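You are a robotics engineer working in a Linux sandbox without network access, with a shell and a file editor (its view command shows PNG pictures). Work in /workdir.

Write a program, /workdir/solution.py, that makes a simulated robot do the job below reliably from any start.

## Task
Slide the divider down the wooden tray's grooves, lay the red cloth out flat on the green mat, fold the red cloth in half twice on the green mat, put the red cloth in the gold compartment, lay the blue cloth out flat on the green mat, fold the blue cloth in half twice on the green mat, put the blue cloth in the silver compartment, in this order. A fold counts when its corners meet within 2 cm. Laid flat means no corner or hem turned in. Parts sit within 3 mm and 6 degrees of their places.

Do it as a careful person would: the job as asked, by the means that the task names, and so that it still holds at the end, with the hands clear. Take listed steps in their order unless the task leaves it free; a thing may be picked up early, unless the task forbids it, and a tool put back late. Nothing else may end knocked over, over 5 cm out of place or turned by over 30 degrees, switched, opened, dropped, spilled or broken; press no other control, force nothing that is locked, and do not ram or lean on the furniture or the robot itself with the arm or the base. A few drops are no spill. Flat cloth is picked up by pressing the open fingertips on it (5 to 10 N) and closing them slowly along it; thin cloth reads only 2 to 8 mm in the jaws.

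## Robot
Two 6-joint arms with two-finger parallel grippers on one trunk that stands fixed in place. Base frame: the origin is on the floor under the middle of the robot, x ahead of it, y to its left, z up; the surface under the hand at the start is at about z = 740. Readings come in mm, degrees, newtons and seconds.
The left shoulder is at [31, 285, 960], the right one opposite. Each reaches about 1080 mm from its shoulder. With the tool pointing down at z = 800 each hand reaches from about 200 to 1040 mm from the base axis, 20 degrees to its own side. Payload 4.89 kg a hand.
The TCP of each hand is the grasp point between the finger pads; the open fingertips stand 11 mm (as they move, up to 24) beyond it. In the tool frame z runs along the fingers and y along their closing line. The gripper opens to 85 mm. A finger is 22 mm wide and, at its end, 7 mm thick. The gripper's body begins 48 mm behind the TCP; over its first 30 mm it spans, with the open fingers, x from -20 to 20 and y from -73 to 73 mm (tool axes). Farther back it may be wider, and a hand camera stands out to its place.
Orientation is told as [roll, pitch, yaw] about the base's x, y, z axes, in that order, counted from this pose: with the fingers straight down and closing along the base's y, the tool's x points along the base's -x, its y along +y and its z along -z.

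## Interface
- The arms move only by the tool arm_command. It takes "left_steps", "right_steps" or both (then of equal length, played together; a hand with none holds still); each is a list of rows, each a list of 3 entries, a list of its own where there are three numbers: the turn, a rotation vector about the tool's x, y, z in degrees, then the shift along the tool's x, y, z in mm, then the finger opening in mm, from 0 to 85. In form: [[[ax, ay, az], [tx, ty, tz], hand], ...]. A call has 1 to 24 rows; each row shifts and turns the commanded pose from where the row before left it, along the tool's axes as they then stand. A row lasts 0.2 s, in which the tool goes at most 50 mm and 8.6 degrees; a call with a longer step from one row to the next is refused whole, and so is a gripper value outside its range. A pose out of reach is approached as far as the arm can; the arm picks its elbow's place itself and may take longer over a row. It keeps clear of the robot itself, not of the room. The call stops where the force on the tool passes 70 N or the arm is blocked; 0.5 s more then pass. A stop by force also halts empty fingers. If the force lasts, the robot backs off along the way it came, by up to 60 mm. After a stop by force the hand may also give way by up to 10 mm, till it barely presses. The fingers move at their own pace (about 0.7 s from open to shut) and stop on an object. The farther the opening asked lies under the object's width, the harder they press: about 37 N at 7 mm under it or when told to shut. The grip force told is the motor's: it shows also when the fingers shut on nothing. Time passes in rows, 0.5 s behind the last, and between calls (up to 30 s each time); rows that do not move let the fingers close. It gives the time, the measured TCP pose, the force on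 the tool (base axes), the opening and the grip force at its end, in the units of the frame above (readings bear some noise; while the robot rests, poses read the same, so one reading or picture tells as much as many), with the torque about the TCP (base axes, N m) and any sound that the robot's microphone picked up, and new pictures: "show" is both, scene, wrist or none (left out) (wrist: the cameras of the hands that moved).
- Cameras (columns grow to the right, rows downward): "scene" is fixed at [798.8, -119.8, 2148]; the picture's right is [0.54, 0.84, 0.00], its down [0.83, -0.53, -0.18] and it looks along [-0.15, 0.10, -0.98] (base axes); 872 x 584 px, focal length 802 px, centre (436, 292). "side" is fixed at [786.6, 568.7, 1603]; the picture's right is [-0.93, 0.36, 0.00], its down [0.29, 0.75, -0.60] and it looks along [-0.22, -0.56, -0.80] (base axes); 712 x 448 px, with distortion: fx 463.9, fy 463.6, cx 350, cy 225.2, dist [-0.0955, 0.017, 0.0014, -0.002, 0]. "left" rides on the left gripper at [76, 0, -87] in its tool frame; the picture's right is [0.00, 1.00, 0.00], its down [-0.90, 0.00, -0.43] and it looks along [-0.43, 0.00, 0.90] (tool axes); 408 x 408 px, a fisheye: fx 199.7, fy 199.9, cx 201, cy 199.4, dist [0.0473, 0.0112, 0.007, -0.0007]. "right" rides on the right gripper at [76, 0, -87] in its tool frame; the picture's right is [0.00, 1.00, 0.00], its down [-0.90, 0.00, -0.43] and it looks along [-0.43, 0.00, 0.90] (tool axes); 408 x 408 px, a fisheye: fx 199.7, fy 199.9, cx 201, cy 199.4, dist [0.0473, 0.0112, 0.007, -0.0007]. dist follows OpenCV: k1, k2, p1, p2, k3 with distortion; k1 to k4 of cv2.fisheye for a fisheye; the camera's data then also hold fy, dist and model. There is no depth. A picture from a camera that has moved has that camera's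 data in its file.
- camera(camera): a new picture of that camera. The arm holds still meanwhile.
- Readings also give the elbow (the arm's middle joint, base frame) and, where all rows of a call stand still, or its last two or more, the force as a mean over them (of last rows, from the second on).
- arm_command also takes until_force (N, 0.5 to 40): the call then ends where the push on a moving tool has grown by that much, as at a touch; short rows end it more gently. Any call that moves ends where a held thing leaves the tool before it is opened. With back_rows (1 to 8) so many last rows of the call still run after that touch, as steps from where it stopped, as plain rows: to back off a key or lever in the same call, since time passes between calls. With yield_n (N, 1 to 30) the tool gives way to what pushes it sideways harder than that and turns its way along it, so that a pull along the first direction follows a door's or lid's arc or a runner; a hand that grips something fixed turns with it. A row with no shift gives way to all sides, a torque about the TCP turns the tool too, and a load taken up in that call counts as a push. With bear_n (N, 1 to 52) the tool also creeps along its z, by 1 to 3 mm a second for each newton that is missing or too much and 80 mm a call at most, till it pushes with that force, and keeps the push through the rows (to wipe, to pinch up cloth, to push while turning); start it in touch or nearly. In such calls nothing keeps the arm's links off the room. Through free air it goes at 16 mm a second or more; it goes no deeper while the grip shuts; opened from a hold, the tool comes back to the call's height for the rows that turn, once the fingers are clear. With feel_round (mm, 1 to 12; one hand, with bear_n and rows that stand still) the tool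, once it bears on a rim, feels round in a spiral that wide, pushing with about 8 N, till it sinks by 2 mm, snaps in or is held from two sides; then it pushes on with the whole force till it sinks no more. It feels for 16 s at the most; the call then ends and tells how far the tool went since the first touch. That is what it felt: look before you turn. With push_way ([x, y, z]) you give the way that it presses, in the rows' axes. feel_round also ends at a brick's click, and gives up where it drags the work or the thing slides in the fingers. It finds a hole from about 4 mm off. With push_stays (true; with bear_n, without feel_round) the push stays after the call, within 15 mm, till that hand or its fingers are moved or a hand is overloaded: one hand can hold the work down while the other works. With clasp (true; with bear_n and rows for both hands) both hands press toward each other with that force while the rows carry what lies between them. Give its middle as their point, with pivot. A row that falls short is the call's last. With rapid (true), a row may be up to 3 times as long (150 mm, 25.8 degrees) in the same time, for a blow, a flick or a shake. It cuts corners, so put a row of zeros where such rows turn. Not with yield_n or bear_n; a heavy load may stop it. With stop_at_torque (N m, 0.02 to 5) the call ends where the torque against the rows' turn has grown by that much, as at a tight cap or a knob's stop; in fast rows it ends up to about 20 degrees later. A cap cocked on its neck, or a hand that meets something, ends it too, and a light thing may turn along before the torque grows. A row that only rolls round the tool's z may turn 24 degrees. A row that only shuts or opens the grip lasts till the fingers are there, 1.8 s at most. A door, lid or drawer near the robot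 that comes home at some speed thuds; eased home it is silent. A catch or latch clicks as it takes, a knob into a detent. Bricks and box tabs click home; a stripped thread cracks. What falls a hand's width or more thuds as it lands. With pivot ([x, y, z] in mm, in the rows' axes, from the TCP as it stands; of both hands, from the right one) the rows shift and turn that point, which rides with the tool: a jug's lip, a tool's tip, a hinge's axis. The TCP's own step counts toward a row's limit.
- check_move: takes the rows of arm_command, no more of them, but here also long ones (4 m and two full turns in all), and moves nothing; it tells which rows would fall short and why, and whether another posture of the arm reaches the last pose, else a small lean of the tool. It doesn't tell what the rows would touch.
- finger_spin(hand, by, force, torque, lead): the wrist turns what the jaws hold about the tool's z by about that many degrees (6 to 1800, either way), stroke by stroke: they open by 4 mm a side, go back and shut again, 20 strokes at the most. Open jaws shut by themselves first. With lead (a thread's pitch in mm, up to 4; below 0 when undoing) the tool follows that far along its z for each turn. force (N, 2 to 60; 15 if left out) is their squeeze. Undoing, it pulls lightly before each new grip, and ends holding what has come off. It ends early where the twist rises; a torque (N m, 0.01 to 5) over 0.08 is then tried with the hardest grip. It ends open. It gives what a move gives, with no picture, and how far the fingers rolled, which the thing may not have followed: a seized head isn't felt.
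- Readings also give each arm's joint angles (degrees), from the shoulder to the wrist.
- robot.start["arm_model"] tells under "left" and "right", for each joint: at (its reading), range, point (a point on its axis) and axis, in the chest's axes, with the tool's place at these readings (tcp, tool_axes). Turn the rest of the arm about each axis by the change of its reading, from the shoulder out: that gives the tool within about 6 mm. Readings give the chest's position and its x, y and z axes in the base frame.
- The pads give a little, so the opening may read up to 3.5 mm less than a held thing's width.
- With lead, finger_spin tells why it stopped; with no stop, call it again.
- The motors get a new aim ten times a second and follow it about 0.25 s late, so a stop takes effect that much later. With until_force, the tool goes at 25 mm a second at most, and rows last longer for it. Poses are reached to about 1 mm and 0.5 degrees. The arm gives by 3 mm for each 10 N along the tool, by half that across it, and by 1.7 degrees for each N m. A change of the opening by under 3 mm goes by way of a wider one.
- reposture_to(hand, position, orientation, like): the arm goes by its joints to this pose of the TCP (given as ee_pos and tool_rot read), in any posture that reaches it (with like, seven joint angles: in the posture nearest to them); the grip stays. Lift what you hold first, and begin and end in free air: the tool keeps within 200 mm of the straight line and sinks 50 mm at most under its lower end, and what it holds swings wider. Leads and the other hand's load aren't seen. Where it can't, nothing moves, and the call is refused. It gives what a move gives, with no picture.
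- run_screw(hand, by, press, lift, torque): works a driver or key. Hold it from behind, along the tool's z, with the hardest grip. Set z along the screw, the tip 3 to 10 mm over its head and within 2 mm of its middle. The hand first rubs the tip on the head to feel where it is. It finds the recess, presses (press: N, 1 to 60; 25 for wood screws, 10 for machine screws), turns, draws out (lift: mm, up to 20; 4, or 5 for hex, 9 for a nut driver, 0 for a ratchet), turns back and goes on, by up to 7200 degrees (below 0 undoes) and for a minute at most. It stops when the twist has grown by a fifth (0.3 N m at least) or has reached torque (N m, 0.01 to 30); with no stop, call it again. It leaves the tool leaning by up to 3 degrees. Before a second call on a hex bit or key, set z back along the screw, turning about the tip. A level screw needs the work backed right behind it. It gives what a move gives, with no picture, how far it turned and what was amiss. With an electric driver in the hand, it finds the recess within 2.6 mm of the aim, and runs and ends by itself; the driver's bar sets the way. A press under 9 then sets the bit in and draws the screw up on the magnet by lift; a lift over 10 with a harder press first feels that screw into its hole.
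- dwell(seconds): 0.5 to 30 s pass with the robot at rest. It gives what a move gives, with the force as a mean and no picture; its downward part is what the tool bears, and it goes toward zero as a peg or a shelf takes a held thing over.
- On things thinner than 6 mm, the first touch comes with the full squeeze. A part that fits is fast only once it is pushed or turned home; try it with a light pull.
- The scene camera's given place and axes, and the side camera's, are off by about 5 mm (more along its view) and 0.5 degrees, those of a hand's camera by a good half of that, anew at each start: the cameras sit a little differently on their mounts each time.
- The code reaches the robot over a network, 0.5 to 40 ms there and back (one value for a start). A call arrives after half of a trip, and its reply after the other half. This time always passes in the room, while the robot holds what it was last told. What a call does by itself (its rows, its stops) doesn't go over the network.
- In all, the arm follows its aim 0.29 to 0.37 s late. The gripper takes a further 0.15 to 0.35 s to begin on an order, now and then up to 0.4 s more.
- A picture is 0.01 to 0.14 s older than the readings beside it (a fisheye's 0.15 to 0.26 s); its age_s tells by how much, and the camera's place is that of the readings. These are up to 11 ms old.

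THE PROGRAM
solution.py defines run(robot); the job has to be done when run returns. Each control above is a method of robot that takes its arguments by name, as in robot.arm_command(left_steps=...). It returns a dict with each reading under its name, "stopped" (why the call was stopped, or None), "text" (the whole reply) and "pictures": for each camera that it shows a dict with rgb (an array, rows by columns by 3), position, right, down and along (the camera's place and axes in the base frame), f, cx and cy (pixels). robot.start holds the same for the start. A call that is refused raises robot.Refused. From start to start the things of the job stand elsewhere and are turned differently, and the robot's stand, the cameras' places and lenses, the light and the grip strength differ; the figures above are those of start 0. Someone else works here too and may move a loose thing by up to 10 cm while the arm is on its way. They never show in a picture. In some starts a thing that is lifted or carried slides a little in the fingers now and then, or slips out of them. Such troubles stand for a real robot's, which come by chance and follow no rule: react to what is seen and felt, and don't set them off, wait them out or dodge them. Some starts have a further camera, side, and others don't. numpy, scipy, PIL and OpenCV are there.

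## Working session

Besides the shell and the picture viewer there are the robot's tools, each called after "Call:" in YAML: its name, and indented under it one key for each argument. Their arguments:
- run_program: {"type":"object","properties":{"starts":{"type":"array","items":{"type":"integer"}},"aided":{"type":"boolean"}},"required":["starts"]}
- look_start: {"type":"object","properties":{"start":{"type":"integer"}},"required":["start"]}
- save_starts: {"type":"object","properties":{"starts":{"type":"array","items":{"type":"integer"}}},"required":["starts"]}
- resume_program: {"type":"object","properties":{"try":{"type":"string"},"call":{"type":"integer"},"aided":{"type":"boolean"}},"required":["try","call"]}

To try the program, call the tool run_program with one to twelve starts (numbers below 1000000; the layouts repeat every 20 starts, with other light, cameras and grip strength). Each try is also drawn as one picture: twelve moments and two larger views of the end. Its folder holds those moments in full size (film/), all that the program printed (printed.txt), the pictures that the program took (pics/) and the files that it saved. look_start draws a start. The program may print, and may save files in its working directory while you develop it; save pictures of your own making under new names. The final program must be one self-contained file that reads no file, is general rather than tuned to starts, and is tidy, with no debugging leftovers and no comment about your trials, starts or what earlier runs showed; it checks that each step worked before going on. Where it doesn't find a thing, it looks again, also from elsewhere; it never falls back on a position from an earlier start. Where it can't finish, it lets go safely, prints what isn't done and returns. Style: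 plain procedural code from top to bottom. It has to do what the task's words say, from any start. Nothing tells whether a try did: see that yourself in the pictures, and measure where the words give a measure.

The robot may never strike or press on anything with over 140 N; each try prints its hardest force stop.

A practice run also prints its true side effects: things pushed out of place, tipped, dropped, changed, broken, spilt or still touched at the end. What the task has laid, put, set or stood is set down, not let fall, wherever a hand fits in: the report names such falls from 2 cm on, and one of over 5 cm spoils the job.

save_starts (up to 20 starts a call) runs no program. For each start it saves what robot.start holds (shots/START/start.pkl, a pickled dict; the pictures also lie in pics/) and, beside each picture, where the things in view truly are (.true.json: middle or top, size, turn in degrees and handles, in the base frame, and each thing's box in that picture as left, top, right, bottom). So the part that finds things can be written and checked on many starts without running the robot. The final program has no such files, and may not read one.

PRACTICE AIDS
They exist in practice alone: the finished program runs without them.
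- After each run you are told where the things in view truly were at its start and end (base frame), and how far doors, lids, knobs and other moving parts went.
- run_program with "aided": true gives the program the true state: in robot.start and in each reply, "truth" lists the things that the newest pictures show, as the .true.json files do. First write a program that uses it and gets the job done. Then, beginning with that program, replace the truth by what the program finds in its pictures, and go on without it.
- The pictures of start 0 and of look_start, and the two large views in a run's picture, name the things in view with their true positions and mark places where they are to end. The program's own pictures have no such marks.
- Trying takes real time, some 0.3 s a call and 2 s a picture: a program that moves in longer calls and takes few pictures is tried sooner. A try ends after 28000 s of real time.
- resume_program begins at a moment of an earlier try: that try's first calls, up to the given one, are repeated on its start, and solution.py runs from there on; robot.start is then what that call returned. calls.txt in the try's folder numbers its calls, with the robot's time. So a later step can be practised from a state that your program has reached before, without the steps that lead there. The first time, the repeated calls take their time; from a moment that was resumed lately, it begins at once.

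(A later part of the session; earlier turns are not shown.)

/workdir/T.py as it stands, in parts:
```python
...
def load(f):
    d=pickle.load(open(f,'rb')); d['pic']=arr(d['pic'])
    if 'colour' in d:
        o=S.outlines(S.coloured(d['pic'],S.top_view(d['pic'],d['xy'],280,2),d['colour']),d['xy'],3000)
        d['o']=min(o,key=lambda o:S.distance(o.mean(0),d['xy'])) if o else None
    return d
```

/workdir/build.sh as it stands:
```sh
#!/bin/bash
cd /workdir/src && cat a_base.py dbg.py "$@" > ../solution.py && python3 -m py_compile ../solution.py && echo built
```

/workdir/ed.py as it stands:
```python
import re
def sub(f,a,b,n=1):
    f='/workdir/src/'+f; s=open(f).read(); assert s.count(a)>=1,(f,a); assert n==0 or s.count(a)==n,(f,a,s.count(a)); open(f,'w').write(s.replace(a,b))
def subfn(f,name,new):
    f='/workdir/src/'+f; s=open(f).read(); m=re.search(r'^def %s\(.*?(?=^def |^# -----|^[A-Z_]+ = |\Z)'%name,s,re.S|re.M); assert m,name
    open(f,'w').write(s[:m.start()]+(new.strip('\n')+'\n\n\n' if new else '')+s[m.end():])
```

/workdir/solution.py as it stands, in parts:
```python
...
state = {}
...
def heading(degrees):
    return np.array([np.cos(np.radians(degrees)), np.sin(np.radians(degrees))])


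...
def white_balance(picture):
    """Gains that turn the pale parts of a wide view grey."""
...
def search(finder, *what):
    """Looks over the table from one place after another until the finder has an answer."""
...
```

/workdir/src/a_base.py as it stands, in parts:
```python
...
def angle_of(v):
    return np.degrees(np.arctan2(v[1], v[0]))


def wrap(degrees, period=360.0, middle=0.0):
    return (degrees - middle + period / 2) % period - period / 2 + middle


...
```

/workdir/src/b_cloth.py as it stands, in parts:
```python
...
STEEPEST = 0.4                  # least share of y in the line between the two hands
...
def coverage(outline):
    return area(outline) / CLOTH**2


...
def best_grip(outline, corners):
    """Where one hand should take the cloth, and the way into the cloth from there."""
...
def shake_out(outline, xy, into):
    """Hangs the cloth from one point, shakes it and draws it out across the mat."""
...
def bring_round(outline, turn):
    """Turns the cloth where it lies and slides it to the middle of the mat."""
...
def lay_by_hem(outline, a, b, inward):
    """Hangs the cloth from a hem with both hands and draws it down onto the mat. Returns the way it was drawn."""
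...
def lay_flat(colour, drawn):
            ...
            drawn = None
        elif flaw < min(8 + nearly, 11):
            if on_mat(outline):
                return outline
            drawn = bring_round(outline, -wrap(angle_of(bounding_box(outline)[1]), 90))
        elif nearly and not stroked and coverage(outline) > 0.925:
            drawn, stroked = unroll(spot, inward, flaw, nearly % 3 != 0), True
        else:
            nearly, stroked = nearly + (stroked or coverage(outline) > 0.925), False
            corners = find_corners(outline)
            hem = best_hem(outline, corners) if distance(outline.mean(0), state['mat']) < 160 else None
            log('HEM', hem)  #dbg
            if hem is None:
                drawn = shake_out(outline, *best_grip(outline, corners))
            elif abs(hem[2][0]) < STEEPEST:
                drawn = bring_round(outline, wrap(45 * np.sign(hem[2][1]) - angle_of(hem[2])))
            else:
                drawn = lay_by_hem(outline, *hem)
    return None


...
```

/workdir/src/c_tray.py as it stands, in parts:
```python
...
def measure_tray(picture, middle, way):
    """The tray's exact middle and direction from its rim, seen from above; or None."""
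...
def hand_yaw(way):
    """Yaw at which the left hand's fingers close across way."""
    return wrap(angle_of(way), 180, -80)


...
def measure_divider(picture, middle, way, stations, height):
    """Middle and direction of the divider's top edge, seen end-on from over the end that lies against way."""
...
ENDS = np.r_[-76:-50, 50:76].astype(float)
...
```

```bash
cd /workdir; cat > tb.py <<'E'
import sys,pickle,glob,numpy as np,re
exec(open('solution.py').read().split('def get_ready')[0])
def log(*a): pass
for r in sorted(glob.glob('runs/019_*'),key=lambda d:int(d.split('start')[1])):
    fs=sorted(glob.glob(r+'/s*.pkl'),key=lambda f:int(re.search(r'/s(\d+)',f)[1])); bal=None; out=[]
    state['mat']=np.array([614.,15])
    for f in fs[:14]:
        d=pickle.load(open(f,'rb')); p=d['pic']; state['z']=d['z']; tag=f.split('_',2)[-1][:-4]
        if 'search' in f:
            if bal is None or 'tray_in' in f: bal=white_balance(p)
            continue
        old=p['balance']; res=[]
        for b in (old,bal):
            p['balance']=b
            T={t['name']:t for t in d['truth']}
            if tag=='divider' and 'dark divider' in T:
                t=T['dark divider']; yaw=hand_yaw(heading(t['yaw']+90)); best=None
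                for y in (t['yaw'],t['yaw']+90):
                    best=best or measure_divider(p,np.array(t['centre'][:2]),heading(hand_yaw(heading(y))),ENDS,49.)
                res.append(best and np.round(best[0]-t['centre'][:2],1).tolist())
            elif tag in('tray','hover','seated'):
                m=measure_tray(p,np.array([614.,330]),heading(0)); res.append(m and np.round(m[0],1).tolist())
        if res: out.append('%s %s'%(tag,res))
    print(r[-7:],np.round(bal,2),' | '.join(out)[:330])
E
python3 tb.py; ./build.sh c_tray.py b_cloth.py e13.py; cat src/e13.py | head -20;  R=runs/016_start6; Q=runs/016_start1; P=runs/019_start7; SIDE=1 python3 mock.py 0 $R/v01.pkl $R/v02.pkl runs/019_start0/v06.pkl runs/019_start3/v11.pkl $Q/v06.pkl $Q/v06.pkl $Q/v11.pkl $Q/v11.pkl $P/v11.pkl $P/v11.pkl $P/v11.pkl $P/v21.pkl $P/v21.pkl $P/v21.pkl $R/v07.pkl $R/v07.pkl $R/v08.pkl $R/v08.pkl $R/v09.pkl $R/v10.pkl $R/v11.pkl 2>&1 | grep -v "MOMENT\|PINCH\|VARIANT\|LOOK\|FLAW" | cut -c1-170 | head -70
```

```text
_start0 [1.02 0.98 1.01] tray [[613.6, 330.5], [613.6, 330.5]] | divider [[-0.3, 0.1], [-0.3, 0.1]] | divider [[0.1, -0.0], [0.1, -0.0]] | hover [[614.4, 330.5], [614.5, 330.5]] | seated [[614.0, 331.9], [613.6, 331.9]]
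_start1 [0.97 0.99 1.05] tray [[613.6, 331.0], [613.6, 331.0]] | divider [[-0.5, 0.4], [-0.5, 0.4]] | divider [[-0.4, 0.4], [-0.4, 0.4]] | hover [[613.1, 331.4], None] | hover [[613.2, 331.4], [613.1, 331.4]] | seated [[611.7, 333.9], [611.7, 333.9]]
_start2 [0.98 0.99 1.04] tray [[613.4, 331.0], [613.4, 331.0]] | divider [[-0.5, 0.2], [-0.5, 0.2]] | divider [[-0.1, 0.2], [-0.1, 0.2]] | hover [[612.7, 331.8], [612.8, 331.8]]
_start3 [0.98 0.98 1.04] tray [[614.4, 331.6], [614.4, 331.6]] | divider [[-0.5, -0.2], [-0.5, -0.2]] | divider [[-0.2, -0.3], [-0.2, -0.3]] | hover [[613.5, 332.3], [613.5, 332.3]] | seated [[613.8, 335.6], [613.8, 335.6]]
_start4 [0.96 0.97 1.07] tray [[614.5, 330.5], [614.6, 330.5]] | divider [[-0.2, -0.5], [-0.2, -0.5]] | divider [[-0.3, -0.2], [-0.3, -0.2]] | hover [[614.3, 330.5], [614.3, 330.5]] | seated [[614.7, 332.3], [614.7, 332.3]]
_start5 [1.   0.98 1.02] tray [[612.8, 330.2], [612.8, 330.2]] | divider [[-0.5, -0.6], [-0.5, -0.6]] | divider [[-0.2, -0.5], [-0.2, -0.5]] | hover [[612.4, 331.1], [612.4, 331.2]] | seated [[611.4, 335.3], [611.4, 335.3]]
_start6 [0.94 0.97 1.1 ] tray [[612.9, 330.9], [612.9, 330.9]] | divider [[-1.3, 0.1], [-1.1, -0.6]] | divider [[-1.0, -0.0], [-1.0, -0.0]] | hover [[612.6, 332.2], [612.7, 332.2]] | seated [[612.0, 334.8], [612.0, 334.9]]
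_start7 [0.95 0.99 1.07] tray [[614.1, 330.8], [614.1, 330.8]] | divider [[0.1, 0.6], [0.1, 0.6]] | hover [[613.2, 331.1], [613.1, 331.1]] | seated [[613.1, 334.5], [613.1, 334.5]]
_start8 [1.05 0.99 0.97] tray [[614.2, 331.0], [614.2, 331.0]] | divider [[0.0, -0.1], [0.0, -0.1]] | divider [[0.1, 0.2], [0.1, 0.2]] | hover [[614.3, 331.4], [614.2, 331.4]] | seated [[614.5, 335.4], [614.5, 335.4]]
_start9 [1.   0.99 1.01] tray [[613.7, 330.5], [613.7, 330.5]] | divider [[-0.8, -0.1], [-0.8, -0.1]] | divider [[-0.5, 0.1], [-0.5, 0.1]] | hover [[612.7, 331.1], [612.7, 331.1]] | seated [[611.6, 334.9], [611.6, 334.9]]
start10 [0.99 0.99 1.03] tray [[613.1, 331.3], [613.1, 331.3]] | divider [[-0.7, 0.4], [-0.7, 0.4]] | divider [[-0.7, 0.2], [-0.7, 0.2]] | hover [[613.2, 331.6], [613.0, 331.6]] | seated [[614.2, 333.0], [614.2, 333.0]]
start11 [0.93 0.99 1.09] tray [[613.6, 331.7], [613.6, 331.7]] | divider [[-0.7, 0.4], [-0.7, 0.4]] | divider [[-0.1, 0.5], [-0.1, 0.5]] | hover [None, None] | divider [None, None]
built


def get_ready():
    """Finds the mat and the tray, and checks the hand cameras."""
    state['mat'] = search(mat_in)
    if state['mat'] is None:
        return False
    for hand in ('right', 'left'):
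        calibrate(hand)
    feel_mat()
    return locate_tray()


def run(robot):
    begin(robot)
    steps = [('finding the mat and the tray', get_ready, ()),
             ('folding the red cloth and putting it in the gold compartment', pack, ('red', -1)),
             ('folding the blue cloth and putting it in the silver compartment', pack, ('blue', 1))]
    try:
        while steps and steps[0][1](*steps[0][2]):
Not done: folding the red cloth and putting it in the gold compartment
Not done: folding the blue cloth and putting it in the silver compartment
   2.1 SEARCH mat_in left 0 [614.5, 13.0]
   5.0 MOUNT right [0.0, 0.0, 0.0]
   7.9 MOUNT left [0.0, 0.0, 0.0]
  13.1 MAT Z 740.6
  16.1 TRAY SCORE 0.9959999918937683
  16.1 SEARCH tray_in left 0 [[616.0, 330.0], [1.0, 0.0]]
  19.2 TRAY [613.4, 330.5] 0.105 [346.3, 175.1]
  19.2 LABELS [5.2, 4.2]
  25.0 SEARCH cloth_in left 0 [551.1, -291.3]
  27.9 HEM None
  49.3 HEM [[524.0, 112.4], [536.6, -120.8], [0.999, 0.054]]
  59.9 SPAN 275.4 from 184.7
  72.7 HEM [[439.9, -3.1], [656.6, -108.7], [0.438, 0.899]]
  85.1 SPAN 275.4 from 184.0
  97.9 UNEVEN blunt [22.6, 6.7, 4.0, 1.5] stray [17.0, 2.1, 3.2, 7.2] worst 35.2 [727.4, 154.7] [-0.625, -0.781] askew 0.799
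  97.9 HEM [[492.2, 142.0], [520.8, -103.4], [0.993, 0.116]]
 120.0 UNEVEN blunt [22.6, 6.7, 4.0, 1.5] stray [17.0, 2.1, 3.2, 7.2] worst 35.2 [727.4, 154.7] [-0.625, -0.781] askew 0.799
 120.0 UNROLL [727.4, 154.7] [-0.625, -0.781] 35.2 True
 131.7 UNEVEN blunt [7.8, 1.7, 2.7, 22.9] stray [1.2, 3.0, 8.3, 16.7] worst 35.7 [727.7, 123.5] [-0.708, -0.706] askew 3.1
 131.7 HEM [[491.0, -109.0], [740.9, -109.8], [0.003, 1.0]]
 131.7 ROUND -44.8
 144.3 UNEVEN blunt [7.8, 1.7, 2.7, 22.9] stray [1.2, 3.0, 8.3, 16.7] worst 35.7 [727.7, 123.5] [-0.708, -0.706] askew 3.1
 144.3 UNROLL [727.7, 123.5] [-0.708, -0.706] 35.7 True
 155.6 UNEVEN blunt [3.6, 2.3, 0.4, 7.3] stray [1.1, 2.1, 5.8, 2.1] worst 16.9 [709.5, -85.0] [-1.0, -0.026] askew 17.5
 155.6 HEM [[721.1, 131.6], [472.2, 128.4], [0.013, -1.0]]
 155.6 ROUND 44.3
 168.2 UNEVEN blunt [3.6, 2.3, 0.4, 7.3] stray [1.1, 2.1, 5.8, 2.1] worst 16.9 [709.5, -85.0] [-1.0, -0.026] askew 17.5
 168.2 UNROLL [709.5, -85.0] [-1.0, -0.026] 16.9 False
 177.5 UNEVEN blunt [3.6, 2.3, 0.4, 7.3] stray [1.1, 2.1, 5.8, 2.1] worst 16.9 [709.5, -85.0] [-1.0, -0.026] askew 17.5
 177.5 HEM [[721.1, 131.6], [706.2, -118.3], [-0.998, 0.059]]
 199.4 UNEVEN blunt [1.1, 0.5, 3.7, 6.6] stray [2.6, 1.9, 6.6, 4.2] worst 14.9 [723.5, -44.3] [-1.0, 0.027] askew 12.1
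 199.4 SMOOTH 37.0
 210.6 UNEVEN blunt [1.1, 0.5, 3.7, 6.6] stray [2.6, 1.9, 6.6, 4.2] worst 14.9 [723.5, -44.3] [-1.0, 0.027] askew 12.1
 210.6 UNROLL [723.5, -44.3] [-1.0, 0.027] 14.9 True
 219.3 UNEVEN blunt [1.1, 0.5, 3.7, 6.6] stray [2.6, 1.9, 6.6, 4.2] worst 14.9 [723.5, -44.3] [-1.0, 0.027] askew 12.1
 219.3 HEM [[491.6, 139.4], [483.7, -114.1], [1.0, -0.031]]
 241.2 UNEVEN blunt [0.4, 2.3, 2.7, 3.2] stray [1.1, 1.2, 2.5, 3.5] worst 4.6 [659.4, 144.9] [-0.076, -0.997] askew 2.7
 261.1 MEASURES 250.6 252.2 stray [1.2, 1.5, 2.2, 3.3] blunt [0.1, 2.3, 2.8, 3.1] askew 2.3 sides [252.8, 251.4, 251.6, 249.9]
 261.1 MEASURES 250.6 252.2 stray [1.2, 1.5, 2.2, 3.3] blunt [0.1, 2.3, 2.8, 3.1] askew 2.3 sides [252.8, 251.4, 251.6, 249.9]
 262.2 HEM [[476.5, 62.9], [664.2, -115.1], [0.688, 0.726]]
 285.5 HEM [[476.5, 62.9], [664.2, -115.1], [0.688, 0.726]]
 308.6 HEM [[558.5, 78.3], [558.5, -49.2], [1.0, -0.0]]
 319.0 SPAN 275.4 from 98.5
 331.6 HEM [[557.2, 79.4], [557.6, -49.9], [1.0, 0.003]]
 342.0 SPAN 275.4 from 100.3
 357.5 SEARCH cloth_in left 0 [551.1, -291.3]
 360.4 HEM None
 384.5 SEARCH cloth_in left 0 [551.1, -291.3]
 387.4 HEM None
 411.1 SEARCH cloth_in left 0 [551.1, -291.3]
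 414.0 HEM None
 437.7 SEARCH cloth_in left 0 [551.1, -291.3]
 440.6 HEM None
 464.3 SEARCH cloth_in left 0 [551.1, -291.3]
 467.2 HEM None
 490.9 SEARCH cloth_in left 0 [551.1, -291.3]
 493.8 HEM None
 518.9 SEARCH cloth_in left 0 [551.1, -291.3]
 521.8 HEM None
 545.5 SEARCH cloth_in left 0 [551.1, -291.3]
 548.4 HEM None
 572.1 SEARCH cloth_in left 0 [551.1, -291.3]
 575.0 HEM None
 599.1 SEARCH cloth_in left 0 [551.1, -291.3]
 602.0 HEM None
 626.1 SEARCH cloth_in left 0 [551.1, -291.3]
 629.0 HEM None
 653.1 SEARCH cloth_in left 0 [551.1, -291.3]
```

```bash
cd /workdir; python3 - <<'E'
from ed import sub
B='b_cloth.py'
sub(B,"""            nearly, stroked = nearly + (stroked or coverage(outline) > 0.925), False
            corners""","""            corners""")
sub(B,"""            if hem is None:
                drawn = shake_out(outline, *best_grip(outline, corners))
            elif abs(hem[2][0]) < STEEPEST:
                drawn = bring_round(outline, wrap(45 * np.sign(hem[2][1]) - angle_of(hem[2])))
            else:
                drawn = lay_by_hem(outline, *hem)
""","""            if hem is not None and abs(hem[2][0]) < STEEPEST:
                drawn = bring_round(outline, wrap(45 * np.sign(hem[2][1]) - angle_of(hem[2])))
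                continue
            nearly, stroked = nearly + (stroked or coverage(outline) > 0.925), False
            drawn = lay_by_hem(outline, *hem) if hem else shake_out(outline, *best_grip(outline, corners))
""")
E
./build.sh c_tray.py b_cloth.py e13.py; R=runs/016_start6; SIDE=1 python3 mock.py 0 $R/v01.pkl $R/v02.pkl $R/v07.pkl $R/v08.pkl $R/v08.pkl $R/v09.pkl $R/v10.pkl $R/v11.pkl 2>&1 | grep -v "MOMENT\|PINCH\|FLAW" | cut -c1-150 | sed -n 8,45p;  ./build.sh c_tray.py b_cloth.py e15.py
```

```text
built
  16.1 SEARCH tray_in left 0 [[616.0, 330.0], [1.0, 0.0]]
  19.2 TRAY [613.4, 330.5] 0.105 [346.3, 175.1]
  19.2 LABELS [5.2, 4.2]
  22.1 LOOK 1 it0 top 800.0
  25.0 SEARCH cloth_in left 0 [551.1, -291.3]
  27.9 LOOK 2 pile area 12686.3 box [139.6, 136.4] mid [543.8, -292.2] top 800.0
  27.9 HEM None
  49.3 LOOK 3 it1 area 63664.7 box [257.6, 255.0] mid [599.9, 24.2] top 800.0
  49.3 UNEVEN blunt [0.4, 2.3, 2.7, 3.2] stray [1.1, 1.2, 2.5, 3.5] worst 4.6 [659.4, 144.9] [-0.076, -0.997] askew 2.7
  49.3 VARIANT opening1 38
  49.3 VARIANT shift1 1
  69.2 LOOK 4 once area 32901.9 box [267.8, 131.5] mid [614.2, 21.9] top 800.0
  69.2 MEASURES 126.5 260.3 stray [3.2, 1.0, 0.8, 7.8] blunt [0.2, 0.6, 1.4, 9.1] askew 3.3 sides [256.7, 123.9, 264.0, 129.3]
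  69.2 VARIANT slide 12
  78.5 LOOK 5 bared area 32901.9 box [267.8, 131.5] mid [614.2, 21.9] top 800.0
  82.5 MEASURES 126.5 260.3 stray [3.2, 1.0, 0.8, 7.8] blunt [0.2, 0.6, 1.4, 9.1] askew 3.3 sides [256.7, 123.9, 264.0, 129.3]
  82.5 VARIANT opening2 36
  82.5 VARIANT inset 3
  82.5 EDGE [660.1, 67.6] [0.692, 0.722]
 101.0 LOOK 6 after area 16694.6 box [134.5, 130.9] mid [623.0, 12.1] top 800.0
 101.0 MEASURES 128.1 130.6 stray [6.3, 1.4, 0.5, 2.0] blunt [2.8, 7.1, 1.1, 3.3] askew 3.5 sides [131.2, 128.9, 130.1, 127.3]
 102.3 LOOK 7 again area 16233.4 box [132.7, 129.3] mid [623.0, 12.5] top 800.0
 102.3 MEASURES 126.1 128.9 stray [5.8, 1.9, 0.8, 1.6] blunt [2.2, 6.8, 0.7, 2.9] askew 4.7 sides [129.8, 127.2, 128.0, 125.0]
 108.8 TRAY [613.2, 330.4] 0.117 [345.9, 174.7]
 108.8 VARIANT opening3 28
 117.7 VARIANT path rim
 132.4 LOOK 8 stowed top 800.0
 135.3 LOOK 9 it0 top 800.0
 138.2 SEARCH cloth_in left 0 [551.1, -291.3]
 141.1 LOOK 10 pile area 11914.2 box [143.3, 124.8] mid [544.1, -296.7] top 800.0
 141.1 HEM None
 161.9 LOOK 11 it1 top 800.0
 164.8 SEARCH cloth_in left 0 [551.1, -291.3]
 167.7 LOOK 12 pile area 11914.2 box [143.3, 124.8] mid [544.1, -296.7] top 800.0
 167.7 HEM None
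 188.5 LOOK 13 it2 top 800.0
 191.4 SEARCH cloth_in left 0 [551.1, -291.3]
 194.3 LOOK 14 pile area 11914.2 box [143.3, 124.8] mid [544.1, -296.7] top 800.0
built
```

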